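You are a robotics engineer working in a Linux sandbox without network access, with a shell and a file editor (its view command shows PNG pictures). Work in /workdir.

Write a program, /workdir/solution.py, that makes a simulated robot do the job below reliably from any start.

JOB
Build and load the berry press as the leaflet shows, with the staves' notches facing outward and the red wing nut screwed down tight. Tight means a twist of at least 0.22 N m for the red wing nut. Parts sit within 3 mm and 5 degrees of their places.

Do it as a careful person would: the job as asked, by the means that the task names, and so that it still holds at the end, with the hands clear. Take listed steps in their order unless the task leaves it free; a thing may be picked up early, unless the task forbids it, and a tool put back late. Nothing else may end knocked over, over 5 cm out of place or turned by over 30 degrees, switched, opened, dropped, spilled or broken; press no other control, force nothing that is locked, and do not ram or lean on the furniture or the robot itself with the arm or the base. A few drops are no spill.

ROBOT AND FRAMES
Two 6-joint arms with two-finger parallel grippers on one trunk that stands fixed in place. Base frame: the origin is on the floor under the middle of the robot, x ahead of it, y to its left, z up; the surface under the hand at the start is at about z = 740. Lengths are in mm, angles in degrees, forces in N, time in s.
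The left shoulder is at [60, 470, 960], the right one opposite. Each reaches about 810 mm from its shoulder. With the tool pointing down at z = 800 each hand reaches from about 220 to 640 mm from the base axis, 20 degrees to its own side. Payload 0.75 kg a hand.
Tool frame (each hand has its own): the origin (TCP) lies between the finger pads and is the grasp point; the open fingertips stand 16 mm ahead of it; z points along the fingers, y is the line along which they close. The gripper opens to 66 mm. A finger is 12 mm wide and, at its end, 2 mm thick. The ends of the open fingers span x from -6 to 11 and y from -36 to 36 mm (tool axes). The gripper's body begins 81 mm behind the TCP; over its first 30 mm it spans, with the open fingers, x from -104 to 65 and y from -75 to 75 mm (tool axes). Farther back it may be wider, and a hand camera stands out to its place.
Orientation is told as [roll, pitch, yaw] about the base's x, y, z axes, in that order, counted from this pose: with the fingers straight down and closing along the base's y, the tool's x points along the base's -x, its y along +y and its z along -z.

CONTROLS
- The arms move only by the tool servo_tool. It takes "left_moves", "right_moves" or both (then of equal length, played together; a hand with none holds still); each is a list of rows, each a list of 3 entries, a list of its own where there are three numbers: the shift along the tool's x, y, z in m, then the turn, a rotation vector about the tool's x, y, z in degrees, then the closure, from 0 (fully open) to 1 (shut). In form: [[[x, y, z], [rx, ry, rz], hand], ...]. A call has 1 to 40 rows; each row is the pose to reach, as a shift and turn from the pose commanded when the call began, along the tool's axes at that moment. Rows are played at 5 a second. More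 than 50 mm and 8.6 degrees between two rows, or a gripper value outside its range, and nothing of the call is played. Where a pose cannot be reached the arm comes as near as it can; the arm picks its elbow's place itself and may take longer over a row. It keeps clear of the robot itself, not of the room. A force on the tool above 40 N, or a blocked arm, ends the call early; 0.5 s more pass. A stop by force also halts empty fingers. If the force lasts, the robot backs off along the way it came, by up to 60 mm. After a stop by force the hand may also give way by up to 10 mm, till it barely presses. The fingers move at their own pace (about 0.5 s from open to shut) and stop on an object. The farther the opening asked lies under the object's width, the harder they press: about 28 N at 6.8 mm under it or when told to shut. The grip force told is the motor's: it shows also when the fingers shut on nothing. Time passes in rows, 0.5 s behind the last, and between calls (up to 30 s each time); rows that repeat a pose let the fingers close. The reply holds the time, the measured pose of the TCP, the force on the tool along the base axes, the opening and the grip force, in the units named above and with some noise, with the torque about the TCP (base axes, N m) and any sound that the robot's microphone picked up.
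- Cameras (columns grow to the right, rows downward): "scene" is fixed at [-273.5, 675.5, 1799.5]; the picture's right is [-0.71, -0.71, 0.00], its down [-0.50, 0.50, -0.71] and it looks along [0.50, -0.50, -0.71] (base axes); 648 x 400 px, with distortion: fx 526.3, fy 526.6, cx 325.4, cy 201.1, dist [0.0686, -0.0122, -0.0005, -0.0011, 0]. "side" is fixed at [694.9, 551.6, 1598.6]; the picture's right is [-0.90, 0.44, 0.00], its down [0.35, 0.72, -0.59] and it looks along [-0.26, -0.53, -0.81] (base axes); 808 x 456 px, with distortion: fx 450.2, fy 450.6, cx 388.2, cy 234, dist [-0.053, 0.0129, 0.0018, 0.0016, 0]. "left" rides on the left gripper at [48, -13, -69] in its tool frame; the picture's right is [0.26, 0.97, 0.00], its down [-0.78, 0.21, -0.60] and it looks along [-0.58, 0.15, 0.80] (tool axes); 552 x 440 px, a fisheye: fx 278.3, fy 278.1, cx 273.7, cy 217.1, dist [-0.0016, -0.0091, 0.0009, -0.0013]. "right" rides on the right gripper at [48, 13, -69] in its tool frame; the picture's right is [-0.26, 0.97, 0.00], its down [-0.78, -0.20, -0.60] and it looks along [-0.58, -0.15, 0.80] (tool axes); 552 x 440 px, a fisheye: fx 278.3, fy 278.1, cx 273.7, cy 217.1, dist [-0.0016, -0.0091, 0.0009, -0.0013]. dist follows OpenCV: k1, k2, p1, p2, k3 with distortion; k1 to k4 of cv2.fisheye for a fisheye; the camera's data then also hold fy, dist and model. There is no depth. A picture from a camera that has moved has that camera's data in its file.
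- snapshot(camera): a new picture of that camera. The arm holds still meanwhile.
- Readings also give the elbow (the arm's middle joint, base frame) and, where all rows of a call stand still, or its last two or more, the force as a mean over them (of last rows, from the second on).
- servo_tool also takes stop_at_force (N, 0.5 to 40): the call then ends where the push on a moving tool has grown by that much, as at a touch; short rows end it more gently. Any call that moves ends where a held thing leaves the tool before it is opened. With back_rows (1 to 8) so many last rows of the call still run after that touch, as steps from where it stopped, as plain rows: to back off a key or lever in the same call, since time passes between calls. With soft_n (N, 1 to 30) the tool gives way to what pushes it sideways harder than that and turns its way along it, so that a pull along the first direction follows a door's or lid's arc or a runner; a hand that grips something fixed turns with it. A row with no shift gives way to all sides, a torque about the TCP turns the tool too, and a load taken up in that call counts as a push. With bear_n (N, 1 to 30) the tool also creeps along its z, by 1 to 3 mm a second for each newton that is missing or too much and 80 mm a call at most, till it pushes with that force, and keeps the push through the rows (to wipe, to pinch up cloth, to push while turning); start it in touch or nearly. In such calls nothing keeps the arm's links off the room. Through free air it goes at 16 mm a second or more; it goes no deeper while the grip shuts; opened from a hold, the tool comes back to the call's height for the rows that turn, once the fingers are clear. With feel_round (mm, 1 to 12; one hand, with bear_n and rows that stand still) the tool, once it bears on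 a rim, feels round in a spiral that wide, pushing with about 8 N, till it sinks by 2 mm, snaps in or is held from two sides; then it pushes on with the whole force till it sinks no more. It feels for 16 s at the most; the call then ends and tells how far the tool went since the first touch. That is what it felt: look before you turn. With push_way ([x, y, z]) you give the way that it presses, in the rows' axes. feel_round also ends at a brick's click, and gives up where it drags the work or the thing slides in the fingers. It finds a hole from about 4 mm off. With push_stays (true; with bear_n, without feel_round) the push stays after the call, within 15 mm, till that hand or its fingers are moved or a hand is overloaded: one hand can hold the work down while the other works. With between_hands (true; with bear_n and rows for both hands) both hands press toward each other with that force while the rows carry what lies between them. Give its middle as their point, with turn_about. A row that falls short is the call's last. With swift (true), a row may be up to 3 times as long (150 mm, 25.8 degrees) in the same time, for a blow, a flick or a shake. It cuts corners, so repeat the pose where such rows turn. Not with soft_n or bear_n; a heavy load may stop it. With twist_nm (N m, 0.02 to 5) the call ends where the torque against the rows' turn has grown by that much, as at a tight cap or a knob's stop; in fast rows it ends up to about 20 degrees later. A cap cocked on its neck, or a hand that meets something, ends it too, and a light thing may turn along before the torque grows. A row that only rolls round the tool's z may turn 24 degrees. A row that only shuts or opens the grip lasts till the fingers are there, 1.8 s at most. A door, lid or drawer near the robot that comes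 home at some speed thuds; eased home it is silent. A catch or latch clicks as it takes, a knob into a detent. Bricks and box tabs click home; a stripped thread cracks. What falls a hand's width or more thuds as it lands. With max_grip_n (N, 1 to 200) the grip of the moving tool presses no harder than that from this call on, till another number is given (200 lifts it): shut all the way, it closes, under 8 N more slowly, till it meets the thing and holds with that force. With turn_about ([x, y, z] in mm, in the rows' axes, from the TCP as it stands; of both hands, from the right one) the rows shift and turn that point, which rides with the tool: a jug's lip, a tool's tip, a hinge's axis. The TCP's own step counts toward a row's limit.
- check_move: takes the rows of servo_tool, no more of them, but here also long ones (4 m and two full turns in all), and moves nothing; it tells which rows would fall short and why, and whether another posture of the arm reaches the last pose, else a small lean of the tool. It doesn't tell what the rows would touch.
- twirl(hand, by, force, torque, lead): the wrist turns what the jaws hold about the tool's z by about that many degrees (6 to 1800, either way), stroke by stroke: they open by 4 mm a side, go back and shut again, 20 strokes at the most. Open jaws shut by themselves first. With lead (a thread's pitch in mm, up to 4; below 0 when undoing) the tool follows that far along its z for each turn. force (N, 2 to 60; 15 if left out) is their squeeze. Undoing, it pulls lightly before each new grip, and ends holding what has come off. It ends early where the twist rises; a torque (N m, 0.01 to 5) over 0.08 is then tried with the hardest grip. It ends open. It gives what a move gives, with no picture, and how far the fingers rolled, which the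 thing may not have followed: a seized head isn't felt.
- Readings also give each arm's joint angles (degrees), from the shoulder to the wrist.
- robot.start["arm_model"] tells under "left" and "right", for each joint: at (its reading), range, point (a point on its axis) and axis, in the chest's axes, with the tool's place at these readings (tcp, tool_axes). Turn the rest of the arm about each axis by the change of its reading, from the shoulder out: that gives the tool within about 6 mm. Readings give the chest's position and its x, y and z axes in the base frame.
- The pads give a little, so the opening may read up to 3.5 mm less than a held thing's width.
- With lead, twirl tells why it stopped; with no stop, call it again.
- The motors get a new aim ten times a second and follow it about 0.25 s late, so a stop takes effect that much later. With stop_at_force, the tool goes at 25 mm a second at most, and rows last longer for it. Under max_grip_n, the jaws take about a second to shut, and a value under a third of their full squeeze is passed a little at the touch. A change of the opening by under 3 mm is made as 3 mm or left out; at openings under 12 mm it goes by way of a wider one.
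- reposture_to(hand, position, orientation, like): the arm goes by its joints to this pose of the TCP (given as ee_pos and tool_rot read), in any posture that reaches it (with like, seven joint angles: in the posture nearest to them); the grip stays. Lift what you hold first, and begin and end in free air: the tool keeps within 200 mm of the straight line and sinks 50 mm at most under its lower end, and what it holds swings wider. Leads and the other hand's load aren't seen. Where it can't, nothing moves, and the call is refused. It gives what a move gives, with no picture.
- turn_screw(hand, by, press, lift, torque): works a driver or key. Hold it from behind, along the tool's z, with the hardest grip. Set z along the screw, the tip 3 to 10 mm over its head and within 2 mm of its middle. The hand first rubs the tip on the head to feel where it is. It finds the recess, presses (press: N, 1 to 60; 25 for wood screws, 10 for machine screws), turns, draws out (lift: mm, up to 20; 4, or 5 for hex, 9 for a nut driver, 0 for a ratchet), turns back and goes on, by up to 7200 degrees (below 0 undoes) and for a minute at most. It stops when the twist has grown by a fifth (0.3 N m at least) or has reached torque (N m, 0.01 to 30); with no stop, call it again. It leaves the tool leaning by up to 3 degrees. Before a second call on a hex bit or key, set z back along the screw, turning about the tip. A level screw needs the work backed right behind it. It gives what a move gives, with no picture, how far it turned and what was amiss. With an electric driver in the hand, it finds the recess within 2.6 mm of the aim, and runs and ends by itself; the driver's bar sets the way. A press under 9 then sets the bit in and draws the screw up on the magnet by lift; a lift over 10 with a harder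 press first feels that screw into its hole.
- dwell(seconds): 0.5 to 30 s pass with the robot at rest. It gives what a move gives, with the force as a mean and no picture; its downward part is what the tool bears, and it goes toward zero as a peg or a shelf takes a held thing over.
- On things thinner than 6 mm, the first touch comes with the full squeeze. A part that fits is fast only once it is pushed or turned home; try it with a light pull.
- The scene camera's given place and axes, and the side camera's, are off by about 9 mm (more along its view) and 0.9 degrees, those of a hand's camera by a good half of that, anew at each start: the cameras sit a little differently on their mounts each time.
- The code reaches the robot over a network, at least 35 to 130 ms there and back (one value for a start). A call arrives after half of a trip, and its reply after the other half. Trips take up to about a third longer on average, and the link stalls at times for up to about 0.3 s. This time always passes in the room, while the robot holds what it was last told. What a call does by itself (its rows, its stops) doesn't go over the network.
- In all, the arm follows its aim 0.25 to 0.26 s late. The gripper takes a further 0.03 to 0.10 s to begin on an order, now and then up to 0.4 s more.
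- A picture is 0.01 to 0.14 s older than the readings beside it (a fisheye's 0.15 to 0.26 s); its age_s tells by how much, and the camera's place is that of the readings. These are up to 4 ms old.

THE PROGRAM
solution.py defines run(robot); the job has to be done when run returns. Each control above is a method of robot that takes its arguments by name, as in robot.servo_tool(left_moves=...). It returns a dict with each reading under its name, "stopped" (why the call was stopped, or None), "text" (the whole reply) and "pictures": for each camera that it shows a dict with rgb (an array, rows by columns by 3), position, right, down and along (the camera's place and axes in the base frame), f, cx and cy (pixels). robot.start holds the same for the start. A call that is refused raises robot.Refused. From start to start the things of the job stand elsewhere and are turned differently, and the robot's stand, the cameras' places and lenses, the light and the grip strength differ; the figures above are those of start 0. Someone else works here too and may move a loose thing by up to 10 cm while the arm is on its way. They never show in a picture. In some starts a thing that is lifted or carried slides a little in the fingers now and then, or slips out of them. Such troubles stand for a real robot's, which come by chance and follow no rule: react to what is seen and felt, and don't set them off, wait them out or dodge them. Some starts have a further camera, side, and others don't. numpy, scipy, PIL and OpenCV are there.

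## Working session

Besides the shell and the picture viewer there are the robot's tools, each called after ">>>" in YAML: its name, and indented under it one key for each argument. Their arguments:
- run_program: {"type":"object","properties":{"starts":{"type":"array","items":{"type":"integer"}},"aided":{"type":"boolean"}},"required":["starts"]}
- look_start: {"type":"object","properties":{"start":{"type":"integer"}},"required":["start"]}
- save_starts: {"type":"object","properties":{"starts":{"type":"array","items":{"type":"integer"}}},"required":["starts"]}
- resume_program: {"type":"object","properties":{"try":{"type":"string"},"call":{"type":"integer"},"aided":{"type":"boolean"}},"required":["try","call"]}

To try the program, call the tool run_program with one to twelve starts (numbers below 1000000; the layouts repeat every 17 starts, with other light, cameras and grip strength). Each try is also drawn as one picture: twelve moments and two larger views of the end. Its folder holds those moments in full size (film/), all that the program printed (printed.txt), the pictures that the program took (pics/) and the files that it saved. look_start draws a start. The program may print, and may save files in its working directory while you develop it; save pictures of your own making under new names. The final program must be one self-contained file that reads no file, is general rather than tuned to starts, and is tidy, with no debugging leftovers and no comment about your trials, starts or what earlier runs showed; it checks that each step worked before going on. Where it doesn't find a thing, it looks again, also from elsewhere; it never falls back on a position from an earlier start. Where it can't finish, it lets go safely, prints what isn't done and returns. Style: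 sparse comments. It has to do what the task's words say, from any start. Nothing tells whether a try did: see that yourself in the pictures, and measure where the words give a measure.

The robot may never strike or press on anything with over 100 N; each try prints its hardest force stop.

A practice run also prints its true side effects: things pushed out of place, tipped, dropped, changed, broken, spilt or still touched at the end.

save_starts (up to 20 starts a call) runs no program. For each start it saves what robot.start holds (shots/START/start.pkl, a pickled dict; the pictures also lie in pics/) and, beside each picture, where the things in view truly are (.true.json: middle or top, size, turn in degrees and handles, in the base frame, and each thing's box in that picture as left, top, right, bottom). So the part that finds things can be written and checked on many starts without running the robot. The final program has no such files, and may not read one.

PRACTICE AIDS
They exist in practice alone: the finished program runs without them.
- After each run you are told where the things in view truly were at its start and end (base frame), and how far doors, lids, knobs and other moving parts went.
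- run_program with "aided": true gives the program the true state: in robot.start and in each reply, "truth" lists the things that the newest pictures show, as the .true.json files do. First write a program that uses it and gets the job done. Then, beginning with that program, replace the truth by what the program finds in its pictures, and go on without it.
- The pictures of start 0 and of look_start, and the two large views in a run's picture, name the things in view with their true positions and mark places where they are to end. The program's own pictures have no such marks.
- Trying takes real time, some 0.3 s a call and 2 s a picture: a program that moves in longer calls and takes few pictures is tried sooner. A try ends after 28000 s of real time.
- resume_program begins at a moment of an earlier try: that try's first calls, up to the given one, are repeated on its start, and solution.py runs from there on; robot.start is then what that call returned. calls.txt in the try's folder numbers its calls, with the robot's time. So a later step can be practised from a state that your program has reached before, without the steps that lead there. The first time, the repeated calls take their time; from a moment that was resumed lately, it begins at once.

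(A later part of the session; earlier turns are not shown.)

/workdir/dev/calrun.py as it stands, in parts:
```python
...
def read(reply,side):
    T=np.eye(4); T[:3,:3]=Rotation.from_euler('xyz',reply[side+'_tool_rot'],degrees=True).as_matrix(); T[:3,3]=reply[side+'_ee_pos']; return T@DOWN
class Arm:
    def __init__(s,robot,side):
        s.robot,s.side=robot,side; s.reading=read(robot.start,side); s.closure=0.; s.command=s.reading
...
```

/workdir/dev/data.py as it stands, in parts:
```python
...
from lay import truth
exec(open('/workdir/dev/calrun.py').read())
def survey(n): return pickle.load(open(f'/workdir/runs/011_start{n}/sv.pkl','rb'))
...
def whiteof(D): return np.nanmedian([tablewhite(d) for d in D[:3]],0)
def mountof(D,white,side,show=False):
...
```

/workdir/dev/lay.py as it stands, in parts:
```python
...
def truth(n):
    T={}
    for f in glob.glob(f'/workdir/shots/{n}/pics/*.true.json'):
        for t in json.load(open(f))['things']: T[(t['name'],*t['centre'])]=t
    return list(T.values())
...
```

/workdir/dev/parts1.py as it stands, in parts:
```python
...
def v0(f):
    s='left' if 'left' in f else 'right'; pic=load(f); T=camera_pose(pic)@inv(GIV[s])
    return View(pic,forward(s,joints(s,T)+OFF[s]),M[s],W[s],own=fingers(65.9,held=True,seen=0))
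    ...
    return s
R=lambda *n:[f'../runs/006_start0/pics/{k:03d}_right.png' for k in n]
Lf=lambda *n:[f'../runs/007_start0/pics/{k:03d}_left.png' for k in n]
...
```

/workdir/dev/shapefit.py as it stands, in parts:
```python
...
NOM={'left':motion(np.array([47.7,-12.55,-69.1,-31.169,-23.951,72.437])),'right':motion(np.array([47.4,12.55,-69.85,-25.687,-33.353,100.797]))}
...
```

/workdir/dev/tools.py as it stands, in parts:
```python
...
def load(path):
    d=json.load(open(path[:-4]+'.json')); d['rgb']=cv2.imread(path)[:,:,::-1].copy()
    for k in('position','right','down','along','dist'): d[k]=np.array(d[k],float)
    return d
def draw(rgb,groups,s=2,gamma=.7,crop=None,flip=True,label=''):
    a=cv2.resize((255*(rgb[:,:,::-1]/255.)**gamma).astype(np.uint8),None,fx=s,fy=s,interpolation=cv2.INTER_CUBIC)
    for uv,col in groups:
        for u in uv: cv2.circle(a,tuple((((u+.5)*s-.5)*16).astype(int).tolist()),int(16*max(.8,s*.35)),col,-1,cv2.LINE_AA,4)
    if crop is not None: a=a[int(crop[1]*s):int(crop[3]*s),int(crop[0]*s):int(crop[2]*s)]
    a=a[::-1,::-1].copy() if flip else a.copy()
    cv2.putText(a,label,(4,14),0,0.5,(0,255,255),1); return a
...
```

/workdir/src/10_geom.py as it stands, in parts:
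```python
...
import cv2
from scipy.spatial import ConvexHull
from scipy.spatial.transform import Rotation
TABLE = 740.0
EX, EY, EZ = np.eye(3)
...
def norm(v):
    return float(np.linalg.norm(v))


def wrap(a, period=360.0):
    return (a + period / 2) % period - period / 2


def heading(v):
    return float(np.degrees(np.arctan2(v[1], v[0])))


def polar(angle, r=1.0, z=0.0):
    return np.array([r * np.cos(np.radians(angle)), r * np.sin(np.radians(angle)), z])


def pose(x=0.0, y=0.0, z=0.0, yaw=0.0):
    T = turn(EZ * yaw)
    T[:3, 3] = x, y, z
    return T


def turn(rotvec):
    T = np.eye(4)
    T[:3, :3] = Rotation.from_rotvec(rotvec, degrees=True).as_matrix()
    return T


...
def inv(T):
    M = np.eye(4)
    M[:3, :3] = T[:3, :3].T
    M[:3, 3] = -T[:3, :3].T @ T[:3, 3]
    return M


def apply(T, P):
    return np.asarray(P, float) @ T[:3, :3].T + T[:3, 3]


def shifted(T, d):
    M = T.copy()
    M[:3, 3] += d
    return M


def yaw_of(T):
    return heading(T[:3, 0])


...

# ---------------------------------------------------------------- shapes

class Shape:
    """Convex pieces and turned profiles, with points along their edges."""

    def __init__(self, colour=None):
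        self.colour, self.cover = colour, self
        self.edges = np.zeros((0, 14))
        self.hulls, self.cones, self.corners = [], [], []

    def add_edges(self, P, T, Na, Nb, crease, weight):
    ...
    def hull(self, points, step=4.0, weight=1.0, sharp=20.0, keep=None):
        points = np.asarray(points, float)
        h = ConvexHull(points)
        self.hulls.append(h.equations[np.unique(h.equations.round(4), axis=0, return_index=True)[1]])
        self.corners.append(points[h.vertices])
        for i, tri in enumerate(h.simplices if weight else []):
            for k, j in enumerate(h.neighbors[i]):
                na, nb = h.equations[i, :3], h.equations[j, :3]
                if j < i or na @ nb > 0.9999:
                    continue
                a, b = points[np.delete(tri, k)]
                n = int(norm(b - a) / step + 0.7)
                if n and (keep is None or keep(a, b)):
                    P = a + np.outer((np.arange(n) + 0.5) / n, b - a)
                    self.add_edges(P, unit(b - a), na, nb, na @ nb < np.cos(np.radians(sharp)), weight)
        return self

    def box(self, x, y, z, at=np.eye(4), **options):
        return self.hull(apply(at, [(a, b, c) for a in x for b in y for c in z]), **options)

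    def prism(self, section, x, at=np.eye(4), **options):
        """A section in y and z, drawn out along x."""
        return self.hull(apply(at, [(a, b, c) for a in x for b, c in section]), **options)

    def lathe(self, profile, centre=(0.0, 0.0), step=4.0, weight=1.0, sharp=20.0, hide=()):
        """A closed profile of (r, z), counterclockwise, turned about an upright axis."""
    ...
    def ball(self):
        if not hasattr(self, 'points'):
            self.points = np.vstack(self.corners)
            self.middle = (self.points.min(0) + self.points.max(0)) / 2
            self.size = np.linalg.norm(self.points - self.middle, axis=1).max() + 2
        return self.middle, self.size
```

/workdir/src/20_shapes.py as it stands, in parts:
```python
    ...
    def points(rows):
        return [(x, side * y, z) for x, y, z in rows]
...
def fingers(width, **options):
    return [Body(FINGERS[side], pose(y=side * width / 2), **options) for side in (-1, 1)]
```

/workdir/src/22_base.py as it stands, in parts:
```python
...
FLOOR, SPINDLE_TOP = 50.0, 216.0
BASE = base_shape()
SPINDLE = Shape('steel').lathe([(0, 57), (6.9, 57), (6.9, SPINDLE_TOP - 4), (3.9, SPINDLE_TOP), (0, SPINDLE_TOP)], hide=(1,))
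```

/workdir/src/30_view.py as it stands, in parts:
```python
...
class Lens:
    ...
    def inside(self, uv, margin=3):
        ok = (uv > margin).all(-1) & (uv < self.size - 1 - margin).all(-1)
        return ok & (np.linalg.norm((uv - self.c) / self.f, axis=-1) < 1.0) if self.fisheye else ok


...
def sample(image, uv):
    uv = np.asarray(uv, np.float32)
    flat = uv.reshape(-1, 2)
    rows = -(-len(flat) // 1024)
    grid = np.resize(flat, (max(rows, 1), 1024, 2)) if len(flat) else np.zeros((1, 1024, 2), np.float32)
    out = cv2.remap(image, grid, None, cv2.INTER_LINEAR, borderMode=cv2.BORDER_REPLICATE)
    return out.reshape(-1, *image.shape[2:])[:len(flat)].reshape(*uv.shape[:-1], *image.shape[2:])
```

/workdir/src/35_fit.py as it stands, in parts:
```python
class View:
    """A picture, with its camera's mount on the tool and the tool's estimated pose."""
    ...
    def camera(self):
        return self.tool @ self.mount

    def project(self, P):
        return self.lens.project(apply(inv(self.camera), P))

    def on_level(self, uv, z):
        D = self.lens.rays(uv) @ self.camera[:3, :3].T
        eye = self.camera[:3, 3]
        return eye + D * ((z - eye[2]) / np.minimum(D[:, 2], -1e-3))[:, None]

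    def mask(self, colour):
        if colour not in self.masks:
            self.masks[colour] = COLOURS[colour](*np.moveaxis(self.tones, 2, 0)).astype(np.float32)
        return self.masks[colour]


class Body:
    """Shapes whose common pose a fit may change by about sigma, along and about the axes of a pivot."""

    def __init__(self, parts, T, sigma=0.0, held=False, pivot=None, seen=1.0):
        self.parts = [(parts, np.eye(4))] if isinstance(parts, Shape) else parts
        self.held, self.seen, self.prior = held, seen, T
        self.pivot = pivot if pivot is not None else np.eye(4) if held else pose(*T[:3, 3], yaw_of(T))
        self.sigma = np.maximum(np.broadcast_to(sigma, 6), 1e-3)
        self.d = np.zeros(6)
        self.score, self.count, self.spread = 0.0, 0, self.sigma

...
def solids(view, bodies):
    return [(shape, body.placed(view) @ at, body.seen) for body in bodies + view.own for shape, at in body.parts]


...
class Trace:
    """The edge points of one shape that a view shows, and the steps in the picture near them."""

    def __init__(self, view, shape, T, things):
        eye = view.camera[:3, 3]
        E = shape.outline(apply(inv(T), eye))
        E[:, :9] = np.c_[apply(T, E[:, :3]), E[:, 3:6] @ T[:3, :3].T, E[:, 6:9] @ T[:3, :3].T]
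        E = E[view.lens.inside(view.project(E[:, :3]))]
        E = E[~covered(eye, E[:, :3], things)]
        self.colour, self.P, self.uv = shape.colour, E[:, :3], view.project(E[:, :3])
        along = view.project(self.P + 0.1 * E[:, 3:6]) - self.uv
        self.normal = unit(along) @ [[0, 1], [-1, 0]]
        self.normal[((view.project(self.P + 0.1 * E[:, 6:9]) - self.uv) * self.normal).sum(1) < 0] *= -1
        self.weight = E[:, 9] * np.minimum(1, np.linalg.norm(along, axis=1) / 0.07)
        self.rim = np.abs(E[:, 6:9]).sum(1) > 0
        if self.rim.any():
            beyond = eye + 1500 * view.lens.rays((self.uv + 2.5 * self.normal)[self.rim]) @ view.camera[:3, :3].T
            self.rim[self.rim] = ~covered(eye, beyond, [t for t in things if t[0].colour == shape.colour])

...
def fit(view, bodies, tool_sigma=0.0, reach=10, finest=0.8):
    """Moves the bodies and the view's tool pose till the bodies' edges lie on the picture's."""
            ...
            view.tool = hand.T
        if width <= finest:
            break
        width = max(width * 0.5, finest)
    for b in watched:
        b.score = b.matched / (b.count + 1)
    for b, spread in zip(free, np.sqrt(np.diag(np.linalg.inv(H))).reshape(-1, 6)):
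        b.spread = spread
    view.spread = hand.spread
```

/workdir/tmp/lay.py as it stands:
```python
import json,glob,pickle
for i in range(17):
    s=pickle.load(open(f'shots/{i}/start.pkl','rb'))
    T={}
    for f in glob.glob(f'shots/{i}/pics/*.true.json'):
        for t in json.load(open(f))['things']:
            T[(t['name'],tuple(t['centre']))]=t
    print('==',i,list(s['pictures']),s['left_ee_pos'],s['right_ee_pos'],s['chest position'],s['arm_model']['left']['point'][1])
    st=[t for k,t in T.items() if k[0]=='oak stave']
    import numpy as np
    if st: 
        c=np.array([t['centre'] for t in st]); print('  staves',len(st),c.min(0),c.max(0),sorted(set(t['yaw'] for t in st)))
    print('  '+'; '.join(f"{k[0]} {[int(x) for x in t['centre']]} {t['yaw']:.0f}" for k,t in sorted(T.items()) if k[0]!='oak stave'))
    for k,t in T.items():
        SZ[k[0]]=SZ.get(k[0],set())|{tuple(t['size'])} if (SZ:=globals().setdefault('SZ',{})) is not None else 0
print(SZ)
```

View /workdir/tmp/a.png

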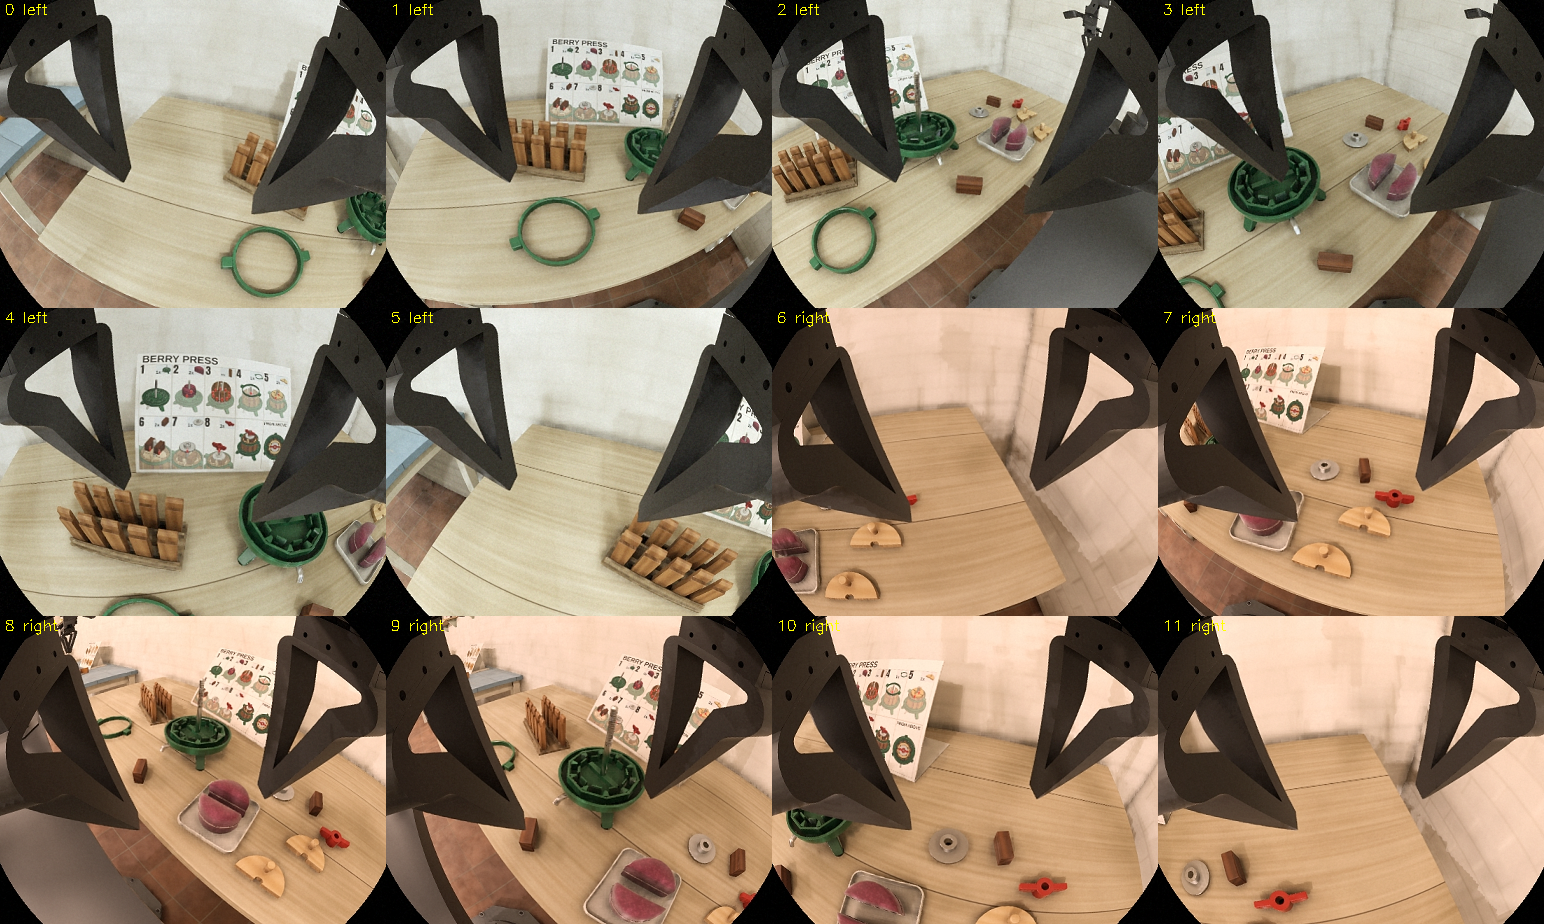

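```bash
cd /workdir && cat > src/15_kin.py <<'E'


# ---------------------------------------------------------------- kinematics

SHOULDER = {'left': np.array([60.0, 470.0, 960.0]), 'right': np.array([60.0, -470.0, 960.0])}
DOWN = turn(EY * 180)
UPPER, FORE, HAND = np.array([59.55, 0, 300.0]), 300.0, 199.8
REACH = 590.0


def forward(side, q):
    T = pose(*SHOULDER[side], q[0]) @ turn(EY * q[1]) @ pose(*UPPER) @ turn(EY * q[2]) @ pose(z=FORE, yaw=q[3])
    return T @ turn(EY * q[4]) @ pose(z=HAND, yaw=q[5])


def wrist(side, T):
    return T[:3, 3] - HAND * T[:3, 2] - SHOULDER[side]


def joints(side, T):
    w, upper, bend = wrist(side, T), norm(UPPER), np.arctan2(UPPER[0], UPPER[2])
    elbow = np.arccos(np.clip((w @ w - upper ** 2 - FORE ** 2) / (2 * FORE * upper), -1, 1))
    lift = np.arctan2(np.hypot(w[0], w[1]), w[2]) - np.arctan2(FORE * np.sin(elbow), upper + FORE * np.cos(elbow))
    q = np.r_[heading(w), np.degrees([lift - bend, elbow + bend])]
    M = (inv(pose(yaw=q[0]) @ turn(EY * (q[1] + q[2]))) @ T)[:3, :3]
    return np.r_[q, heading(M[:, 2]), np.degrees(np.arccos(np.clip(M[2, 2], -1, 1))), heading(M[2] * [-1, 1, 1])]


def change(A, B):
    """Shift and turn from pose A to pose B, along the base axes."""
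    return np.r_[B[:3, 3] - A[:3, 3], Rotation.from_matrix(B[:3, :3] @ A[:3, :3].T).as_rotvec(degrees=True)]


def jacobian(side, q):
    T = forward(side, q)
    return np.transpose([change(T, forward(side, q + 0.01 * e)) / 0.01 for e in np.eye(6)])
E
python3 - <<'E'
import re
s=open('/workdir/src/10_geom.py').read()
s=s.replace('''def turn(rotvec):
    T = np.eye(4)
    T[:3, :3] = Rotation.from_rotvec(rotvec, degrees=True).as_matrix()
    return T
''','''def turn(rotvec):
    T = np.eye(4)
    T[:3, :3] = cv2.Rodrigues(np.radians(rotvec))[0]
    return T
''')
i=s.index('# ---------------------------------------------------------------- shapes')
j=s.index('class Shape')
open('/workdir/src/10_geom.py','w').write(s[:i].rstrip()+'\n')
t='\n\n'+s[i:]
t=t.replace("self.hulls, self.cones, self.corners = [], [], []","self.hulls, self.cones, self.corners, self.faces, self.skins = [], [], [], [], {}")
t=t.replace("        self.corners.append(points[h.vertices])\n","        self.corners.append(points[h.vertices])\n        self.faces.extend(points[h.simplices])\n")
t=t.rstrip()+'''

    def skin(self, step):
        """Points all over the surface, about a step apart."""
        if step not in self.skins:
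            P = []
            for a, b, c in self.faces:
                n = int(max(norm(a - b), norm(b - c), norm(c - a)) / step * 1.5) + 1
                u, v = np.triu_indices(n + 1)
                P.append(a + np.outer(u, b - c) / n + np.outer(v, c - a) / n)
            for cx, cy, r0, z0, r1, z1, *_ in self.cones:
                for r, z in np.linspace((r0, z0), (r1, z1), int(np.hypot(r1 - r0, z1 - z0) / step) + 2):
                    a = np.linspace(0, 2 * np.pi, int(2 * np.pi * r / step) + 2)
                    P.append(np.c_[cx + r * np.cos(a), cy + r * np.sin(a), z + 0 * a])
            P = np.vstack(P)
            P = P[np.argsort(-np.linalg.norm(P - self.ball()[0], axis=1))]
            self.skins[step] = P[np.unique(np.floor(P / step), axis=0, return_index=True)[1]]
        return self.skins[step]
'''
open('/workdir/src/18_shape.py','w').write(t)
E
cat > src/24_parts.py <<'E'


def arc(r, y, n):
    a = np.degrees(np.arcsin(y / r))
    return [polar(b, r)[:2] for b in np.linspace(a, 180 - a, n)]


def stave_shape(w=14.5, t=7, zs=77.3, yt=1.4, zc=90.5, ytt=-1.6, yb=-6.5, zf=5, ft=1.0, fw=1.0, tw=14, H=95):
    s = Shape('oak').hull([(a * x, b * y, z) for a in (-1, 1) for b in (-1, 1)
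                           for x, y, z in ((w - fw, t - ft, 0), (w, t, zf), (w, t, zs))], step=2.5, sharp=40)
    return s.prism([(-t, zs), (yt, zs), (yt, zc), (ytt, H), (yb, H), (-t, zc)], (-tw, tw), step=2, sharp=40)


def hoop_shape(Ri=67, Ro=73, H=16, L=91.5, lw=10.2, Rc=68.5, zc=7):
    s = Shape('green').lathe([(Rc, 0), (Ro, 0), (Ro, H), (Ri, H), (Ri, zc)], sharp=50)
    for side in (-1, 1):
        s.box((side * (Ro - 1), side * L), (-lw, lw), (0, H), step=2.5)
    return s


def bag_shape(R=48.5, y0=10.5, H=62, zc=52, Rt=44, yt=12, zb=4, Rb=46):
    rings = ((Rb, y0 + 1, 0), (R, y0, zb), (R, y0, zc), (Rt, yt, H))
    return Shape('berry').hull([(x, y - 29.5, z) for r, flat, z in rings for x, y in arc(r, flat, 17)], step=3, sharp=80)


def board_shape(R=53, H=13.6, ky=27.2, kr=7.5, kh=40, y0=0.3, hr=9):
    s = Shape('beech')
    outer, inner = arc(R, y0, 25), arc(hr, y0, 5)
    for k in range(4):
        s.hull([(x, y - 26.5, z) for x, y in outer[6 * k:6 * k + 7] + inner[k:k + 2] for z in (0, H)], step=3, sharp=40,
               keep=lambda a, b: norm(a - b) < 30 or max(a[1], b[1]) < -26)
    return s.lathe([(0, H), (kr, H), (kr, kh), (0, kh)], centre=(0, ky - 26.5), step=2, hide=(1,))


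def block_shape(a=12, b=28, H=36):
    return Shape('walnut').box((-a, a), (-b, b), (0, H), step=2.5)


def plate_shape(R=37.7, t=3.5, rb=15.9, H=16, rh=7.7):
    return Shape('grey').lathe([(rh, 0), (R, 0), (R, t), (rb, t), (rb, H), (rh, H)], step=2.5)


def nut_shape(R=16.6, H=24.8, rh=6.7, L=44.5, t=5.3, z0=5.4, z1=24.4, ze=13.8, xe=33):
    s = Shape('red').lathe([(rh, 0), (R, 0), (R, H), (rh, H)], step=2.5)
    for side in (-1, 1):
        s.hull([(side * x, y, z) for y in (-t, t) for x, z in ((14, z0), (xe, z0), (L, ze), (L, z1), (14, z1))], step=2.5, sharp=50)
    return s
E
cat > src/37_find.py <<'E'


def hunt(view, parts, starts, reach):
    """For each start pose, the nearby level shift at which the outline best fences in the parts' colour."""
    colour = parts[0][0].colour
    blur = max(1.0, reach / 12)
    mask = cv2.GaussianBlur(view.mask(colour), (0, 0), blur)
    clear = view.clear()
    grid = np.stack(np.meshgrid(*[np.linspace(-reach, reach, 13)] * 2), -1).reshape(-1, 1, 2)
    found = []
    for T in starts:
        things = [(shape, T @ at, 1) for shape, at in parts]
        traces = [Trace(view, shape, at, things, False) for shape, at, _ in things]
        uv, normal = (np.vstack([getattr(t, name)[t.rim] for t in traces]) for name in ('uv', 'normal'))
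        if len(uv) < 8:
            continue
        every = len(uv) // 120 + 1
        uv, normal = uv[::every] + grid, normal[::every] * 1.8 * blur
        match = ((sample(mask, uv - normal) - sample(mask, uv + normal)) * sample(clear, uv)).mean(1)
        middle = apply(T, parts[0][0].ball()[0])
        moved = view.on_level(view.project(middle) + grid[match.argmax()], middle[2])[0]
        found.append((match.max(), shifted(T, moved - middle)))
    return sorted(found, key=lambda f: -f[0])


def blobs(view, colour, level, least):
    """Where the patches of a colour lie at that level, and their areas in square millimetres."""
    mask = cv2.morphologyEx((view.mask(colour) * view.clear() > 0.5).astype(np.uint8), cv2.MORPH_OPEN, np.ones((3, 3)))
    _, _, stats, middles = cv2.connectedComponentsWithStats(mask)
    found = []
    for pixels, uv in zip(stats[1:, cv2.CC_STAT_AREA], middles[1:]):
        p = view.on_level(uv, level)[0]
        scale = norm(p - view.camera[:3, 3]) / view.lens.f[0]
        if pixels * scale ** 2 > least and pixels > 40 and 120 < p[0] < 800 and abs(p[1]) < 750:
            found.append((p, pixels * scale ** 2, scale))
    return found
E
python3 - <<'E'
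s=open('/workdir/src/35_fit.py').read()
s=s.replace('''        return self.masks[colour]
''','''        return self.masks[colour]

    def clear(self):
        """1 where the picture shows neither the lens's rim nor the hand."""
        if 'clear' not in self.masks:
            mask = self.lens.inside(np.dstack(np.meshgrid(*map(np.arange, self.lens.size))), 0).astype(np.float32)
            for shape, T, _ in solids(self, []):
                for corners in shape.cover.corners:
                    P = (corners + (corners[:, None] - corners) * np.linspace(0, 1, 6)[:, None, None, None]).reshape(-1, 3)
                    cv2.fillConvexPoly(mask, cv2.convexHull(self.project(apply(T, P)).astype(np.int32)), 0)
            self.masks['clear'] = mask
        return self.masks['clear']
''')
s=s.replace("def __init__(self, view, shape, T, things):","def __init__(self, view, shape, T, things, cropped=True):")
s=s.replace("        E = E[view.lens.inside(view.project(E[:, :3]))]\n","        E = E[view.lens.inside(view.project(E[:, :3]))] if cropped else E[np.abs(E[:, 6:9]).sum(1) > 0]\n")
s=s.replace("    view.spread = hand.spread\n","    view.spread, view.knowledge = hand.spread, np.linalg.inv(np.linalg.inv(H)[:6, :6]) - np.diag(stiffness[:6])\n")
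open('/workdir/src/35_fit.py','w').write(s)
E
cd dev && sed -i "s/^exec(open('\/workdir\/dev\/calrun.py').read())//" data.py && cat > b1.py <<'E'
from data import *
import time
PRESS=[(BASE,np.eye(4)),(SPINDLE,np.eye(4))]
def views(n):
    D=survey(n); V=[]
    for s in NOM:
        E=[d for d in D if d['side']==s]; w=whiteof(E); M=mountof(E,w,s)
        for d in E:
            v=View(d['pic'],d['reading'],M,w,own=fingers(65.9,held=True,seen=0)); v.side=s; v.q=joints(s,d['reading']); V.append(v)
    return V
if __name__=='__main__':
  out={}
  for n in range(9):
    V=views(n); out[n]=V
    b=[t for t in truth(n) if 'base' in t['name']][0]; B=pose(*b['centre'][:2],740,b['yaw'])@pose(y=9.5)
    print(n,B[:2,3],b['yaw'])
    for i,v in enumerate(V):
        t=time.time(); T0=v.tool
        for p,area,scale in blobs(v,'green',790,9000):
            v.tool=T0
            f=hunt(v,PRESS[:1],[pose(*p[:2],740,y) for y in range(0,120,12)],40/scale)
            f=hunt(v,PRESS[:1],[f[0][1]@pose(yaw=y) for y in range(-12,13,4)],12/scale)
            R=[]
            for y in (0,120,240):
                v.tool=T0; b=Body(PRESS,f[0][1]@pose(yaw=y)); fit(v,[b],(12,12,10,2.5,2.5,3),reach=16); R.append((round(b.score,2),round(wrap(yaw_of(b.T)))))
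            print('  ',i,p[:2].round(),int(area),'%.2f %.2f'%(scale,f[0][0]),np.array(R).ravel(),int(b.count),'%.1fs'%(time.time()-t))
        v.tool=T0
E
python3 b1.py
```

```text
0 [381.45  18.99] -84.0
   1 [329.  45.] 11923 1.60 0.43 [  0.64  36.     0.64 156.     0.73 -84.  ] 465 0.4s
   2 [361.  39.] 19764 1.49 0.42 [  0.59  36.     0.6  156.     0.67 -84.  ] 966 0.5s
   3 [368.  35.] 26296 1.14 0.59 [  0.6   36.     0.6  156.     0.76 -84.  ] 1156 0.6s
   4 [419.  42.] 10165 1.34 0.30 [  0.58  40.     0.58 160.     0.7  -80.  ] 416 0.4s
   8 [374.  -9.] 19956 1.59 0.46 [  0.6   36.     0.59 156.     0.67 -84.  ] 903 0.6s
   9 [376.  -1.] 24502 1.19 0.51 [  0.58  36.     0.58 156.     0.72 -84.  ] 1113 0.5s
   10 [426.  -2.] 11632 1.46 0.36 [  0.61  36.     0.6  156.     0.72 -84.  ] 480 0.4s
1 [554.36  52.35] -100.0
   2 [533.  85.] 13505 1.79 0.35 [  0.63  24.     0.63 144.     0.68 -96.  ] 657 0.5s
   3 [526.  91.] 16774 1.37 0.61 [  0.63  24.     0.64 144.     0.72 -96.  ] 803 0.5s
   4 [525.  97.] 12603 1.30 0.53 [  0.64  24.     0.65 144.     0.73 -96.  ] 616 0.5s
   8 [524.  25.] 16632 1.96 0.48 [   0.6    12.      0.6   132.      0.65 -108.  ] 680 0.6s
   9 [519.  40.] 20086 1.49 0.54 [   0.61   12.      0.61  132.      0.71 -108.  ] 947 0.6s
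2 [462.45 164.99] -84.0
   0 [424. 237.] 12593 1.47 0.24 [  0.61  28.     0.6  148.     0.7  -92.  ] 537 0.5s
   1 [439. 216.] 13219 1.38 0.42 [  0.58  32.     0.58 152.     0.68 -88.  ] 685 0.5s
   2 [443. 166.] 14504 1.47 0.54 [  0.57  28.     0.6  148.     0.69 -92.  ] 701 0.5s
   3 [475. 173.] 28216 1.26 0.42 [  0.6   28.     0.6  148.     0.73 -92.  ] 1204 0.6s
   4 [477. 195.] 19642 1.11 0.29 [   0.58   80.      0.67 -160.      0.55  -40.  ] 812 0.5s
   8 [441.  98.] 14807 1.93 0.34 [  0.48  32.     0.48 152.     0.53 -88.  ] 676 0.6s
   9 [456. 117.] 18498 1.48 0.37 [  0.51  40.     0.53 160.     0.59 -80.  ] 934 0.6s
   10 [458.  64.] 9447 1.63 0.17 [  0.53  44.     0.54 164.     0.54 -76.  ] 340 0.4s
3 [387.5  -56.83] -89.0
   2 [380. -27.] 18294 1.69 0.40 [  0.55  36.     0.56 156.     0.6  -84.  ] 812 0.5s
   3 [382. -31.] 22100 1.24 0.55 [  0.57  32.     0.58 152.     0.67 -88.  ] 1059 0.5s
   4 [438. -34.] 9204 1.55 0.31 [  0.59  32.     0.57 152.     0.63 -88.  ] 368 0.4s
   7 [342. -73.] 17891 1.54 0.51 [  0.63  36.     0.63 156.     0.73 -84.  ] 694 0.5s
   8 [357. -73.] 20885 1.43 0.47 [  0.63  36.     0.62 156.     0.7  -84.  ] 1001 0.5s
   9 [370. -67.] 27011 1.10 0.67 [  0.62  32.     0.62 152.     0.76 -88.  ] 1134 0.5s
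   10 [417. -72.] 10989 1.27 0.30 [   0.59   68.      0.6  -172.      0.73  -52.  ] 448 0.4s
4 [484.41 124.32] -82.0
   0 [481. 173.] 11600 1.69 0.44 [  0.56  36.     0.55 156.     0.62 -84.  ] 417 0.4s
   2 [465. 112.] 17909 1.59 0.56 [  0.52  36.     0.51 156.     0.59 -84.  ] 786 0.5s
   3 [475. 120.] 25065 1.26 0.57 [  0.52  36.     0.52 156.     0.66 -84.  ] 1097 0.5s
   4 [479. 136.] 25571 1.20 0.53 [  0.49  36.     0.5  156.     0.64 -84.  ] 1106 0.5s
   8 [494. 123.] 19335 2.12 0.51 [  0.6   36.     0.61 156.     0.64 -84.  ] 671 0.5s
   9 [481. 122.] 22567 1.57 0.50 [  0.6   36.     0.59 156.     0.67 -84.  ] 960 0.5s
   10 [495. 129.] 15928 1.85 0.28 [  0.6   36.     0.6  156.     0.69 -84.  ] 461 0.5s
5 [378.48 161.34] -94.0
   1 [349. 183.] 17411 1.29 0.52 [  0.62  24.     0.62 144.     0.75 -96.  ] 782 0.5s
   2 [359. 168.] 23782 1.27 0.66 [  0.59  24.     0.61 144.     0.71 -96.  ] 1148 0.5s
   3 [386. 145.] 21544 1.09 0.49 [  0.6   40.     0.71 160.     0.58 -80.  ] 820 0.5s
   4 [431. 145.] 9397 1.13 0.10 [  0.58  32.     0.63 152.     0.66 -88.  ] 351 0.3s
   8 [369. 103.] 11055 1.88 0.31 [  0.51  32.     0.53 152.     0.52 -88.  ] 506 0.5s
   9 [372. 104.] 11466 1.40 0.52 [  0.59  28.     0.59 148.     0.67 -92.  ] 606 0.5s
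6 [420.04  49.06] -108.0
   1 [358.  90.] 9918 1.53 0.31 [   0.54   16.      0.58  136.      0.63 -104.  ] 423 0.4s
   2 [395.  81.] 19388 1.51 0.31 [   0.54    4.      0.55  124.      0.63 -116.  ] 956 0.5s
   3 [406.  70.] 25275 1.18 0.48 [   0.54   12.      0.54  132.      0.65 -108.  ] 1164 0.5s
   4 [434.  76.] 16604 1.30 0.35 [  0.51  24.     0.6  144.     0.53 -96.  ] 690 0.4s
   8 [399.  25.] 18257 1.71 0.45 [   0.57   12.      0.57  132.      0.63 -108.  ] 793 0.5s
   9 [404.  33.] 23100 1.27 0.64 [   0.57   12.      0.56  132.      0.67 -108.  ] 1135 0.5s
   10 [454.  41.] 12004 1.58 0.31 [   0.62    8.      0.6   128.      0.69 -112.  ] 464 0.4s
7 [338.29 -49.02] -78.0
   1 [309. -15.] 16715 1.79 0.41 [  0.57  40.     0.56 160.     0.65 -80.  ] 613 0.5s
   2 [338.  -6.] 12401 1.61 0.32 [  0.54  40.     0.54 160.     0.61 -80.  ] 593 0.5s
   3 [326. -21.] 23212 1.23 0.57 [  0.56  40.     0.55 160.     0.69 -80.  ] 1030 0.5s
   7 [320. -64.] 18185 1.53 0.47 [  0.62  44.     0.61 164.     0.72 -76.  ] 669 0.5s
   8 [336. -66.] 21219 1.39 0.59 [  0.6   40.     0.59 160.     0.68 -80.  ] 1018 0.5s
   9 [337. -53.] 25956 1.07 0.61 [   0.57   80.      0.59 -160.      0.7   -40.  ] 1062 0.5s
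8 [465.49 134.33] -88.0
   0 [468. 181.] 10736 1.67 0.33 [  0.63  48.     0.61 168.     0.59 -72.  ] 418 0.4s
   2 [455. 104.] 18231 1.58 0.34 [  0.63  28.     0.63 148.     0.7  -92.  ] 777 0.5s
   3 [466. 122.] 26570 1.25 0.44 [  0.62  28.     0.62 148.     0.75 -92.  ] 1096 0.5s
   4 [474. 144.] 24337 1.19 0.39 [  0.73  56.     0.62 176.     0.61 -64.  ] 1011 0.5s
   8 [438.  78.] 15403 1.87 0.35 [  0.58  24.     0.57 144.     0.61 -96.  ] 688 0.5s
   9 [448.  95.] 19632 1.42 0.35 [  0.63  32.     0.62 152.     0.7  -88.  ] 984 0.5s
   10 [477.  88.] 13406 1.69 0.42 [  0.65  32.     0.65 152.     0.71 -88.  ] 512 0.4s
```

```bash
cd /workdir && sed -i 's/^from scipy.spatial import ConvexHull/from scipy.optimize import least_squares\nfrom scipy.spatial import ConvexHull, cKDTree/' src/10_geom.py && cat >> src/22_base.py <<'E'
PRESS = [(BASE, np.eye(4)), (SPINDLE, np.eye(4))]
E
cat > src/38_calib.py <<'E'


def sight_base(view, tool_sigma):
    """The best match of the base in a view, as (merit, pose), or None; the view's tool pose is left as it was."""
    tool, best = view.tool, None
    for p, _, scale in blobs(view, 'green', TABLE + FLOOR, 7000):
        found = hunt(view, PRESS[:1], [pose(p[0], p[1], TABLE, yaw) for yaw in range(0, 120, 12)], 40 / scale)
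        found = found and hunt(view, PRESS[:1], [found[0][1] @ pose(yaw=yaw) for yaw in range(-12, 13, 4)], 12 / scale)
        for yaw in (0, 120, 240) if found and found[0][0] > 0.2 else ():
            body = Body(PRESS, found[0][1] @ pose(yaw=yaw), (12, 12, 0, 0, 0, 3))
            fit(view, [body], tool_sigma, reach=16)
            view.tool = tool
            if body.score > 0.55 and (best is None or body.score > best[1].score):
                best = (found[0][0] * body.score, body)
    return best and (best[0], best[1].T)


def calibrate(views):
    """The base's pose and both arms' joint offsets that agree with the survey's pictures."""
    loose = (10, 10, 10, 2.5, 2.5, 2.5)
    sightings = [(view, *found) for view in views for found in [sight_base(view, loose)] if found]
    if not sightings:
        return None, None

    def backing(T):
        return [(view, merit, S) for view, merit, S in sightings
                if norm(S[:3, 3] - T[:3, 3]) < 120 and abs(wrap(yaw_of(S) - yaw_of(T))) < 17]
    sightings = max((backing(T) for _, _, T in sightings), key=lambda group: sum(merit for _, merit, _ in group))
    seen = []
    for view, _, T in sightings:
        fit(view, [Body(PRESS, T)], loose, reach=12)
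        scatter = np.linalg.inv(view.knowledge) + np.diag([2, 2, 2, 0.4, 0.4, 0.4]) ** 2
        seen.append((view, inv(T) @ view.tool, np.linalg.cholesky(np.linalg.inv(scatter)).T))

    def unpack(x):
        return pose(x[0], x[1], TABLE, x[2]), dict(zip(SHOULDER, x[3:].reshape(2, 6)))

    def misses(x):
        base, offsets = unpack(x)
        return np.concatenate([weight @ change(forward(view.side, view.q + offsets[view.side]), base @ tool)
                               for view, tool, weight in seen] + [x[3:] / 2])
    T = sightings[0][2]
    return unpack(least_squares(misses, np.r_[T[:2, 3], yaw_of(T), np.zeros(12)], loss='soft_l1', f_scale=2).x)
E
cd dev && cat > b2.py <<'E'
from b1 import *
out={}
for n in range(9):
    V=views(n); t=time.time(); B,off=calibrate(V)
    b=[t for t in truth(n) if 'base' in t['name']][0]; Bt=pose(*b['centre'][:2],740,b['yaw'])@pose(y=9.5)
    print(n,change(Bt,B)[[0,1,5]],off['left'],off['right'],'%.1fs'%(time.time()-t))
    out[n]=dict(B=B,off=off,Bt=Bt,V=[(v.side,v.q,v.mount) for v in V],W={s:whiteof([d for d in survey(n) if d['side']==s]) for s in NOM})
pickle.dump(out,open('sv.pkl','wb'))
E
python3 b2.py
```

```text
0 [ 5.19 -0.91 -0.06] [-0.35 -0.12  0.27  1.02 -1.92 -0.97] [-0.31 -0.15  0.23  0.01 -1.16 -2.05] 3.8s
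1 [ 4.4  -4.8  -0.34] [ 0.11 -0.2   0.47 -1.69 -2.74  4.1 ] [ 1.28  0.12  0.49 -5.78 -0.7  -2.15] 3.6s
2 [12.56  3.68  1.29] [ 2.35 -0.16  0.1  -3.68 -1.93 -1.75] [-0.83 -0.57  0.34  2.95 -2.58 -0.13] 3.9s
3 [ 6.91 -2.9   0.6 ] [-0.1  -0.09  0.    0.53 -1.63  2.03] [-0.17 -0.2   0.55 -1.53 -2.06  2.6 ] 4.2s
4 [-1.28 -2.79  0.34] [ 0.29 -0.44  0.46 -0.62  0.16 -0.94] [ 0.22 -0.6   1.01 -1.76  0.49 -2.06] 4.2s
5 [8.49 5.06 1.09] [ 0.71  0.39  0.04  1.02 -1.18 -0.87] [ 0.33  0.57 -0.7  -1.17 -2.78  0.56] 3.0s
6 [10.1  -2.01 -0.55] [ 0.21 -0.28  0.46  0.06 -3.21 -0.12] [-0.32 -0.18  0.54 -1.59 -1.77 -0.76] 3.9s
7 [ 2.05 -4.09 -1.08] [-0.02 -0.3   0.13  0.05 -1.89 -0.98] [-0.82 -1.02  1.35  0.24 -0.84 -1.23] 3.5s
8 [1.62 6.51 0.75] [ 1.94 -0.47  0.72 -1.35  1.11 -1.59] [ 0.86  0.12 -0.19 -0.15 -2.32 -0.3 ] 4.0s
```

```bash
cd /workdir/dev && cat >> data.py <<'E'
def calviews(n):
    c=pickle.load(open('/workdir/dev/sv.pkl','rb'))[n]; V=[]
    for d,(s,q,M) in zip(survey(n),c['V']):
        v=View(d['pic'],forward(s,q+c['off'][s]),M,c['W'][s],own=fingers(65.9,held=True,seen=0)); v.side,v.q=s,q; V.append(v)
    return V,c['B'],c['Bt']
E
cat > c1.py <<'E'
from data import *
G=[]
for n,i in((1,10),(4,8),(6,8),(3,7),(2,1),(5,4)):
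    V,B,Bt=calviews(n); v=V[i]; t=v.tones
    a=np.dstack([128+t[...,2]*330,128-0*t[...,0],128+t[...,1]*330])[...,::-1].clip(0,255).astype(np.uint8)
    G+=[draw(v.rgb,[],s=.7,gamma=1,label=str(n)),draw(a,[],s=.7,gamma=1)]
grid(G,4)
E
python3 c1.py
```

```text
(no output)
```

View /workdir/tmp/a.png

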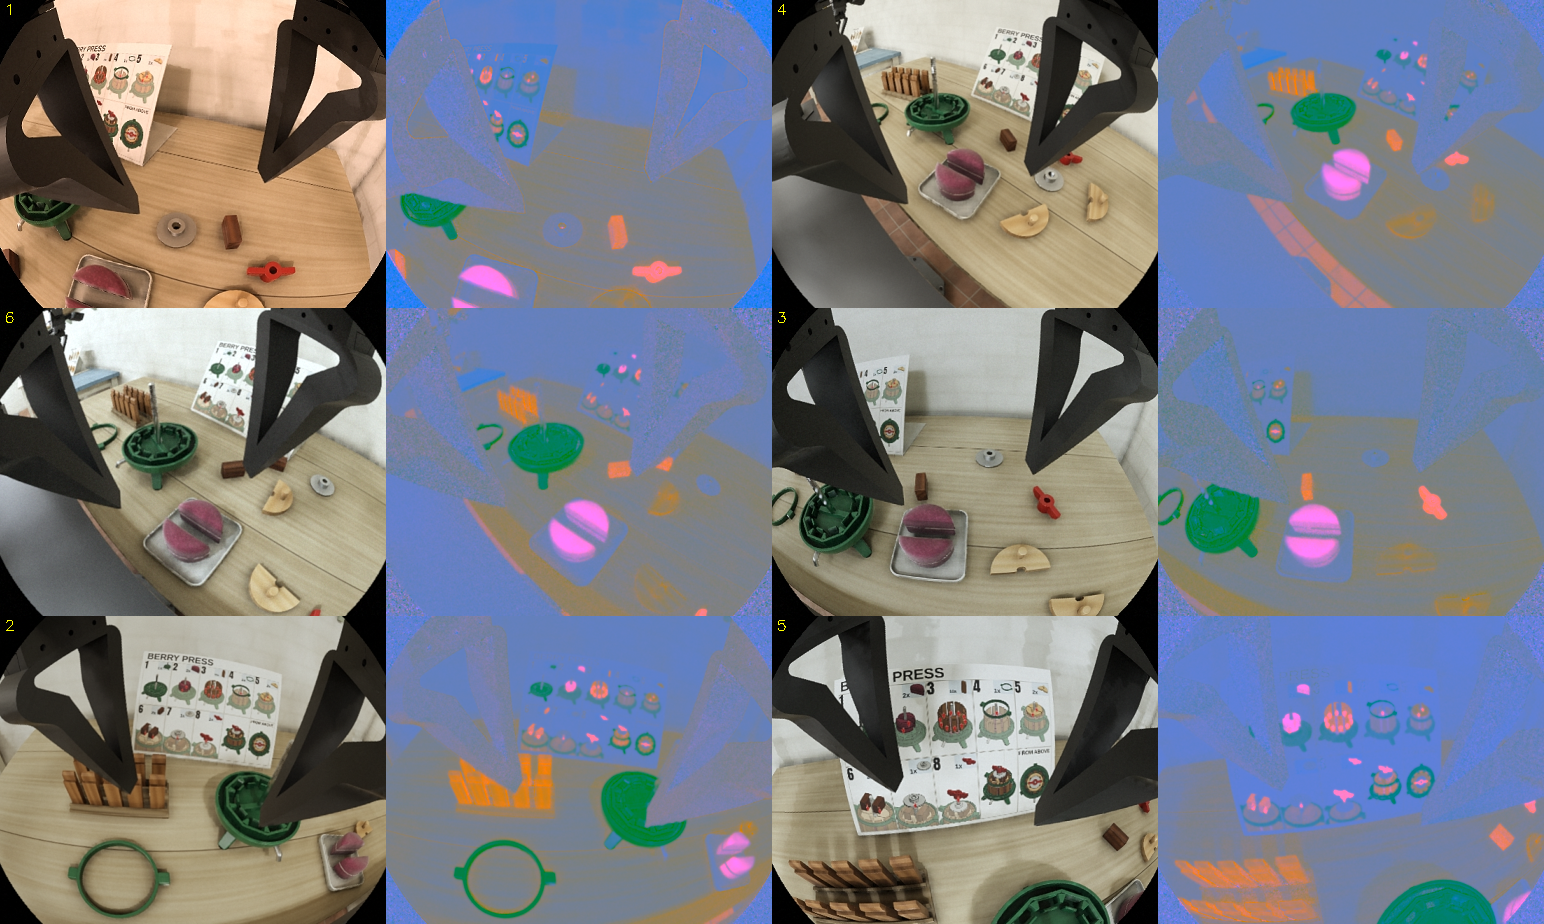

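```bash
cd /workdir/dev && cat > c2.py <<'E'
from data import *
S={'bag':(bag_shape(),744,0),'board':(board_shape(),740,0),'block':(block_shape(),740,0),'stave':(stave_shape(),748,180),'hoop':(hoop_shape(),740,0)}
rows={k:[] for k in S}; rows['table']=[]
for n in range(9):
    V,B,Bt=calviews(n)
    for v in V:
        for t in truth(n):
            k=[k for k in S if k in t['name']]
            if not k: continue
            k=k[0]; sh,z,y=S[k]; T=B@inv(Bt)@pose(*t['centre'][:2],z,t['yaw']+y)
            if norm(T[:3,3]-v.camera[:3,3])>480: continue
            uv=v.project(apply(T,sh.skin(2)))
            if not v.lens.inside(uv).all() or sample(v.clear(),uv).min()<1: continue
            m=np.zeros(v.rgb.shape[:2],np.uint8); m[uv[:,1].round().astype(int),uv[:,0].round().astype(int)]=1
            m=cv2.morphologyEx(m,cv2.MORPH_CLOSE,np.ones((5,5))); i=cv2.erode(m,np.ones((11,11)))>0
            if i.sum()>20: rows[k].append(np.r_[n,v.side=='left',np.percentile(v.tones[i],[15,50,85],0).T.ravel()])
            if k=='board':
                o=(cv2.dilate(m,np.ones((41,41)))>cv2.dilate(m,np.ones((15,15))))&(v.clear()>0)
                rows['table'].append(np.r_[n,v.side=='left',np.percentile(v.tones[o],[15,50,85],0).T.ravel()])
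for k,R in rows.items():
    if not R: continue
    R=np.array(R); print(k)
    for n in range(9):
        if (R[:,0]==n).any(): print(' ',n,np.median(R[R[:,0]==n,2:],0))
E
python3 c2.py
```

```text
bag
  0 [-0.4  -0.3  -0.23  0.2   0.43  0.5   0.25  0.33  0.37]
  1 [-0.73 -0.62 -0.47  0.25  0.42  0.52  0.25  0.34  0.4 ]
  2 [-0.72 -0.55 -0.44  0.29  0.43  0.5   0.26  0.32  0.36]
  3 [-0.65 -0.41 -0.31  0.2   0.37  0.47  0.23  0.31  0.37]
  4 [-0.69 -0.48 -0.37  0.26  0.43  0.49  0.25  0.32  0.38]
  5 [-0.5  -0.37 -0.26  0.26  0.43  0.47  0.29  0.34  0.37]
  6 [-0.58 -0.46 -0.38  0.21  0.41  0.49  0.25  0.33  0.37]
  7 [-0.46 -0.36 -0.28  0.14  0.43  0.49  0.25  0.35  0.39]
  8 [-0.72 -0.56 -0.43  0.25  0.4   0.52  0.27  0.34  0.41]
board
  1 [ 0.01  0.11  0.17  0.04  0.07  0.1  -0.13 -0.1  -0.06]
  2 [-0.19 -0.06  0.03  0.06  0.09  0.13 -0.17 -0.14 -0.1 ]
  4 [-0.09 -0.01  0.07  0.05  0.08  0.11 -0.16 -0.13 -0.09]
  5 [-0.34 -0.13  0.05  0.05  0.1   0.16 -0.22 -0.14 -0.07]
  6 [-0.21 -0.02  0.05  0.05  0.08  0.12 -0.17 -0.12 -0.08]
  7 [-0.01  0.09  0.17  0.05  0.08  0.11 -0.16 -0.12 -0.07]
  8 [-0.05  0.07  0.14  0.06  0.08  0.11 -0.15 -0.12 -0.08]
block
  0 [-0.77 -0.69 -0.57  0.29  0.3   0.33 -0.15 -0.11 -0.07]
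  1 [-0.77 -0.68 -0.59  0.25  0.29  0.31 -0.12 -0.09 -0.04]
  2 [-1.08 -0.82 -0.7   0.29  0.31  0.35 -0.17 -0.14 -0.08]
  3 [-1.3  -1.   -0.84  0.27  0.31  0.35 -0.21 -0.15 -0.1 ]
  5 [-0.93 -0.79 -0.65  0.26  0.3   0.32 -0.16 -0.12 -0.08]
  6 [-1.07 -0.85 -0.74  0.27  0.3   0.32 -0.14 -0.11 -0.07]
  7 [-1.06 -0.71 -0.54  0.29  0.33  0.37 -0.24 -0.18 -0.11]
  8 [-1.24 -0.96 -0.85  0.28  0.3   0.36 -0.11 -0.07 -0.02]
stave
  0 [-0.91 -0.74 -0.54  0.26  0.29  0.32 -0.31 -0.28 -0.23]
  1 [-0.77 -0.55 -0.46  0.26  0.28  0.32 -0.34 -0.3  -0.25]
  2 [-0.73 -0.5  -0.29  0.24  0.28  0.31 -0.31 -0.27 -0.21]
  3 [-0.76 -0.53 -0.47  0.23  0.26  0.3  -0.35 -0.32 -0.28]
  4 [-0.8  -0.57 -0.32  0.24  0.27  0.3  -0.32 -0.28 -0.23]
  5 [-0.38 -0.19 -0.04  0.21  0.24  0.27 -0.22 -0.19 -0.1 ]
  6 [-0.7  -0.49 -0.28  0.21  0.27  0.31 -0.31 -0.27 -0.2 ]
  7 [-0.62 -0.38 -0.2   0.19  0.24  0.28 -0.33 -0.29 -0.23]
  8 [-0.73 -0.46 -0.32  0.24  0.27  0.32 -0.32 -0.28 -0.22]
hoop
  1 [-0.72 -0.59 -0.53 -0.6  -0.56 -0.49 -0.21 -0.18 -0.12]
  2 [-0.65 -0.58 -0.46 -0.57 -0.55 -0.46 -0.18 -0.17 -0.1 ]
  3 [-0.76 -0.7  -0.62 -0.6  -0.56 -0.53 -0.21 -0.19 -0.15]
  4 [-0.59 -0.56 -0.51 -0.62 -0.57 -0.51 -0.19 -0.16 -0.13]
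  6 [-0.53 -0.5  -0.46 -0.6  -0.56 -0.53 -0.18 -0.17 -0.15]
  7 [-1.05 -0.97 -0.76 -0.53 -0.5  -0.48 -0.23 -0.22 -0.18]
  8 [-0.6  -0.58 -0.51 -0.6  -0.55 -0.51 -0.2  -0.17 -0.15]
table
  1 [-0.02  0.11  0.18 -0.03 -0.01  0.01 -0.    0.04  0.07]
  2 [-0.19 -0.03  0.06 -0.02 -0.    0.02 -0.03  0.    0.03]
  4 [-0.09 -0.02  0.05 -0.01  0.    0.01 -0.03 -0.01  0.02]
  5 [-0.73 -0.33  0.02 -0.01  0.03  0.06 -0.11 -0.06  0.02]
  6 [-0.1   0.02  0.08 -0.02 -0.01  0.01 -0.01  0.02  0.04]
  7 [ 0.07  0.13  0.16 -0.01 -0.    0.01  0.    0.02  0.03]
  8 [-0.    0.04  0.08 -0.02 -0.01  0.   -0.01  0.    0.02]
```

```bash
cd /workdir && cat > src/32_colours.py <<'E'


def above(x, level, soft):
    return np.clip((x - level) / (2 * soft) + 0.5, 0, 1)


def between(x, low, high, soft):
    return above(x, low, soft) - above(x, high, soft)


# Tones are logarithms, counted from the table's colour.
COLOURS = {
    'green': lambda light, red, blue: above(-red, 0.22, 0.08),
    'dark': lambda light, red, blue: above(-light, 0.5, 0.25),
    'steel': lambda light, red, blue: 0.5 + 0 * light,
    'oak': lambda light, red, blue: above(red, 0.16, 0.05) * above(-blue, 0.1, 0.06),
    'walnut': lambda light, red, blue: between(red, 0.19, 0.55, 0.05) * between(blue, -0.3, 0.08, 0.05),
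    'red': lambda light, red, blue: above(red - blue, 0.4, 0.1) * above(red, 0.55, 0.1),
    'berry': lambda light, red, blue: above(red, 0.08, 0.06) * above(blue - 0.4 * red, 0.03, 0.05),
    'beech': lambda light, red, blue: above(red - blue + 0.17 * np.minimum(light, 0), 0.09, 0.05) * above(-red, -0.21, 0.04),
    'grey': lambda light, red, blue: above(blue - red, 0.11, 0.05) * between(red, -0.2, 0.08, 0.04),
}
E
cd dev && python3 - <<'E'
import re
s=open('parts1.py').read()
i=s.index('def arc'); j=s.index('R=lambda')
s=s[:i]+s[j:s.index("if __name__")]
open('parts1.py','w').write(s)
E
cat > p3.py <<'E'
from parts1 import *
G=[]
for f,c in((48,'berry'),(54,'beech'),(79,'grey')):
    v=v0(R(f)[0]); G+=[draw(v.rgb,[],s=1,gamma=.8,crop=(60,0,500,300)),draw(np.dstack([v.mask(c)*v.clear()*255]*3),[],s=1,crop=(60,0,500,300),gamma=1)]
grid(G[::2]+G[1::2],3)
E
python3 p3.py
```

```text
(no output)
```

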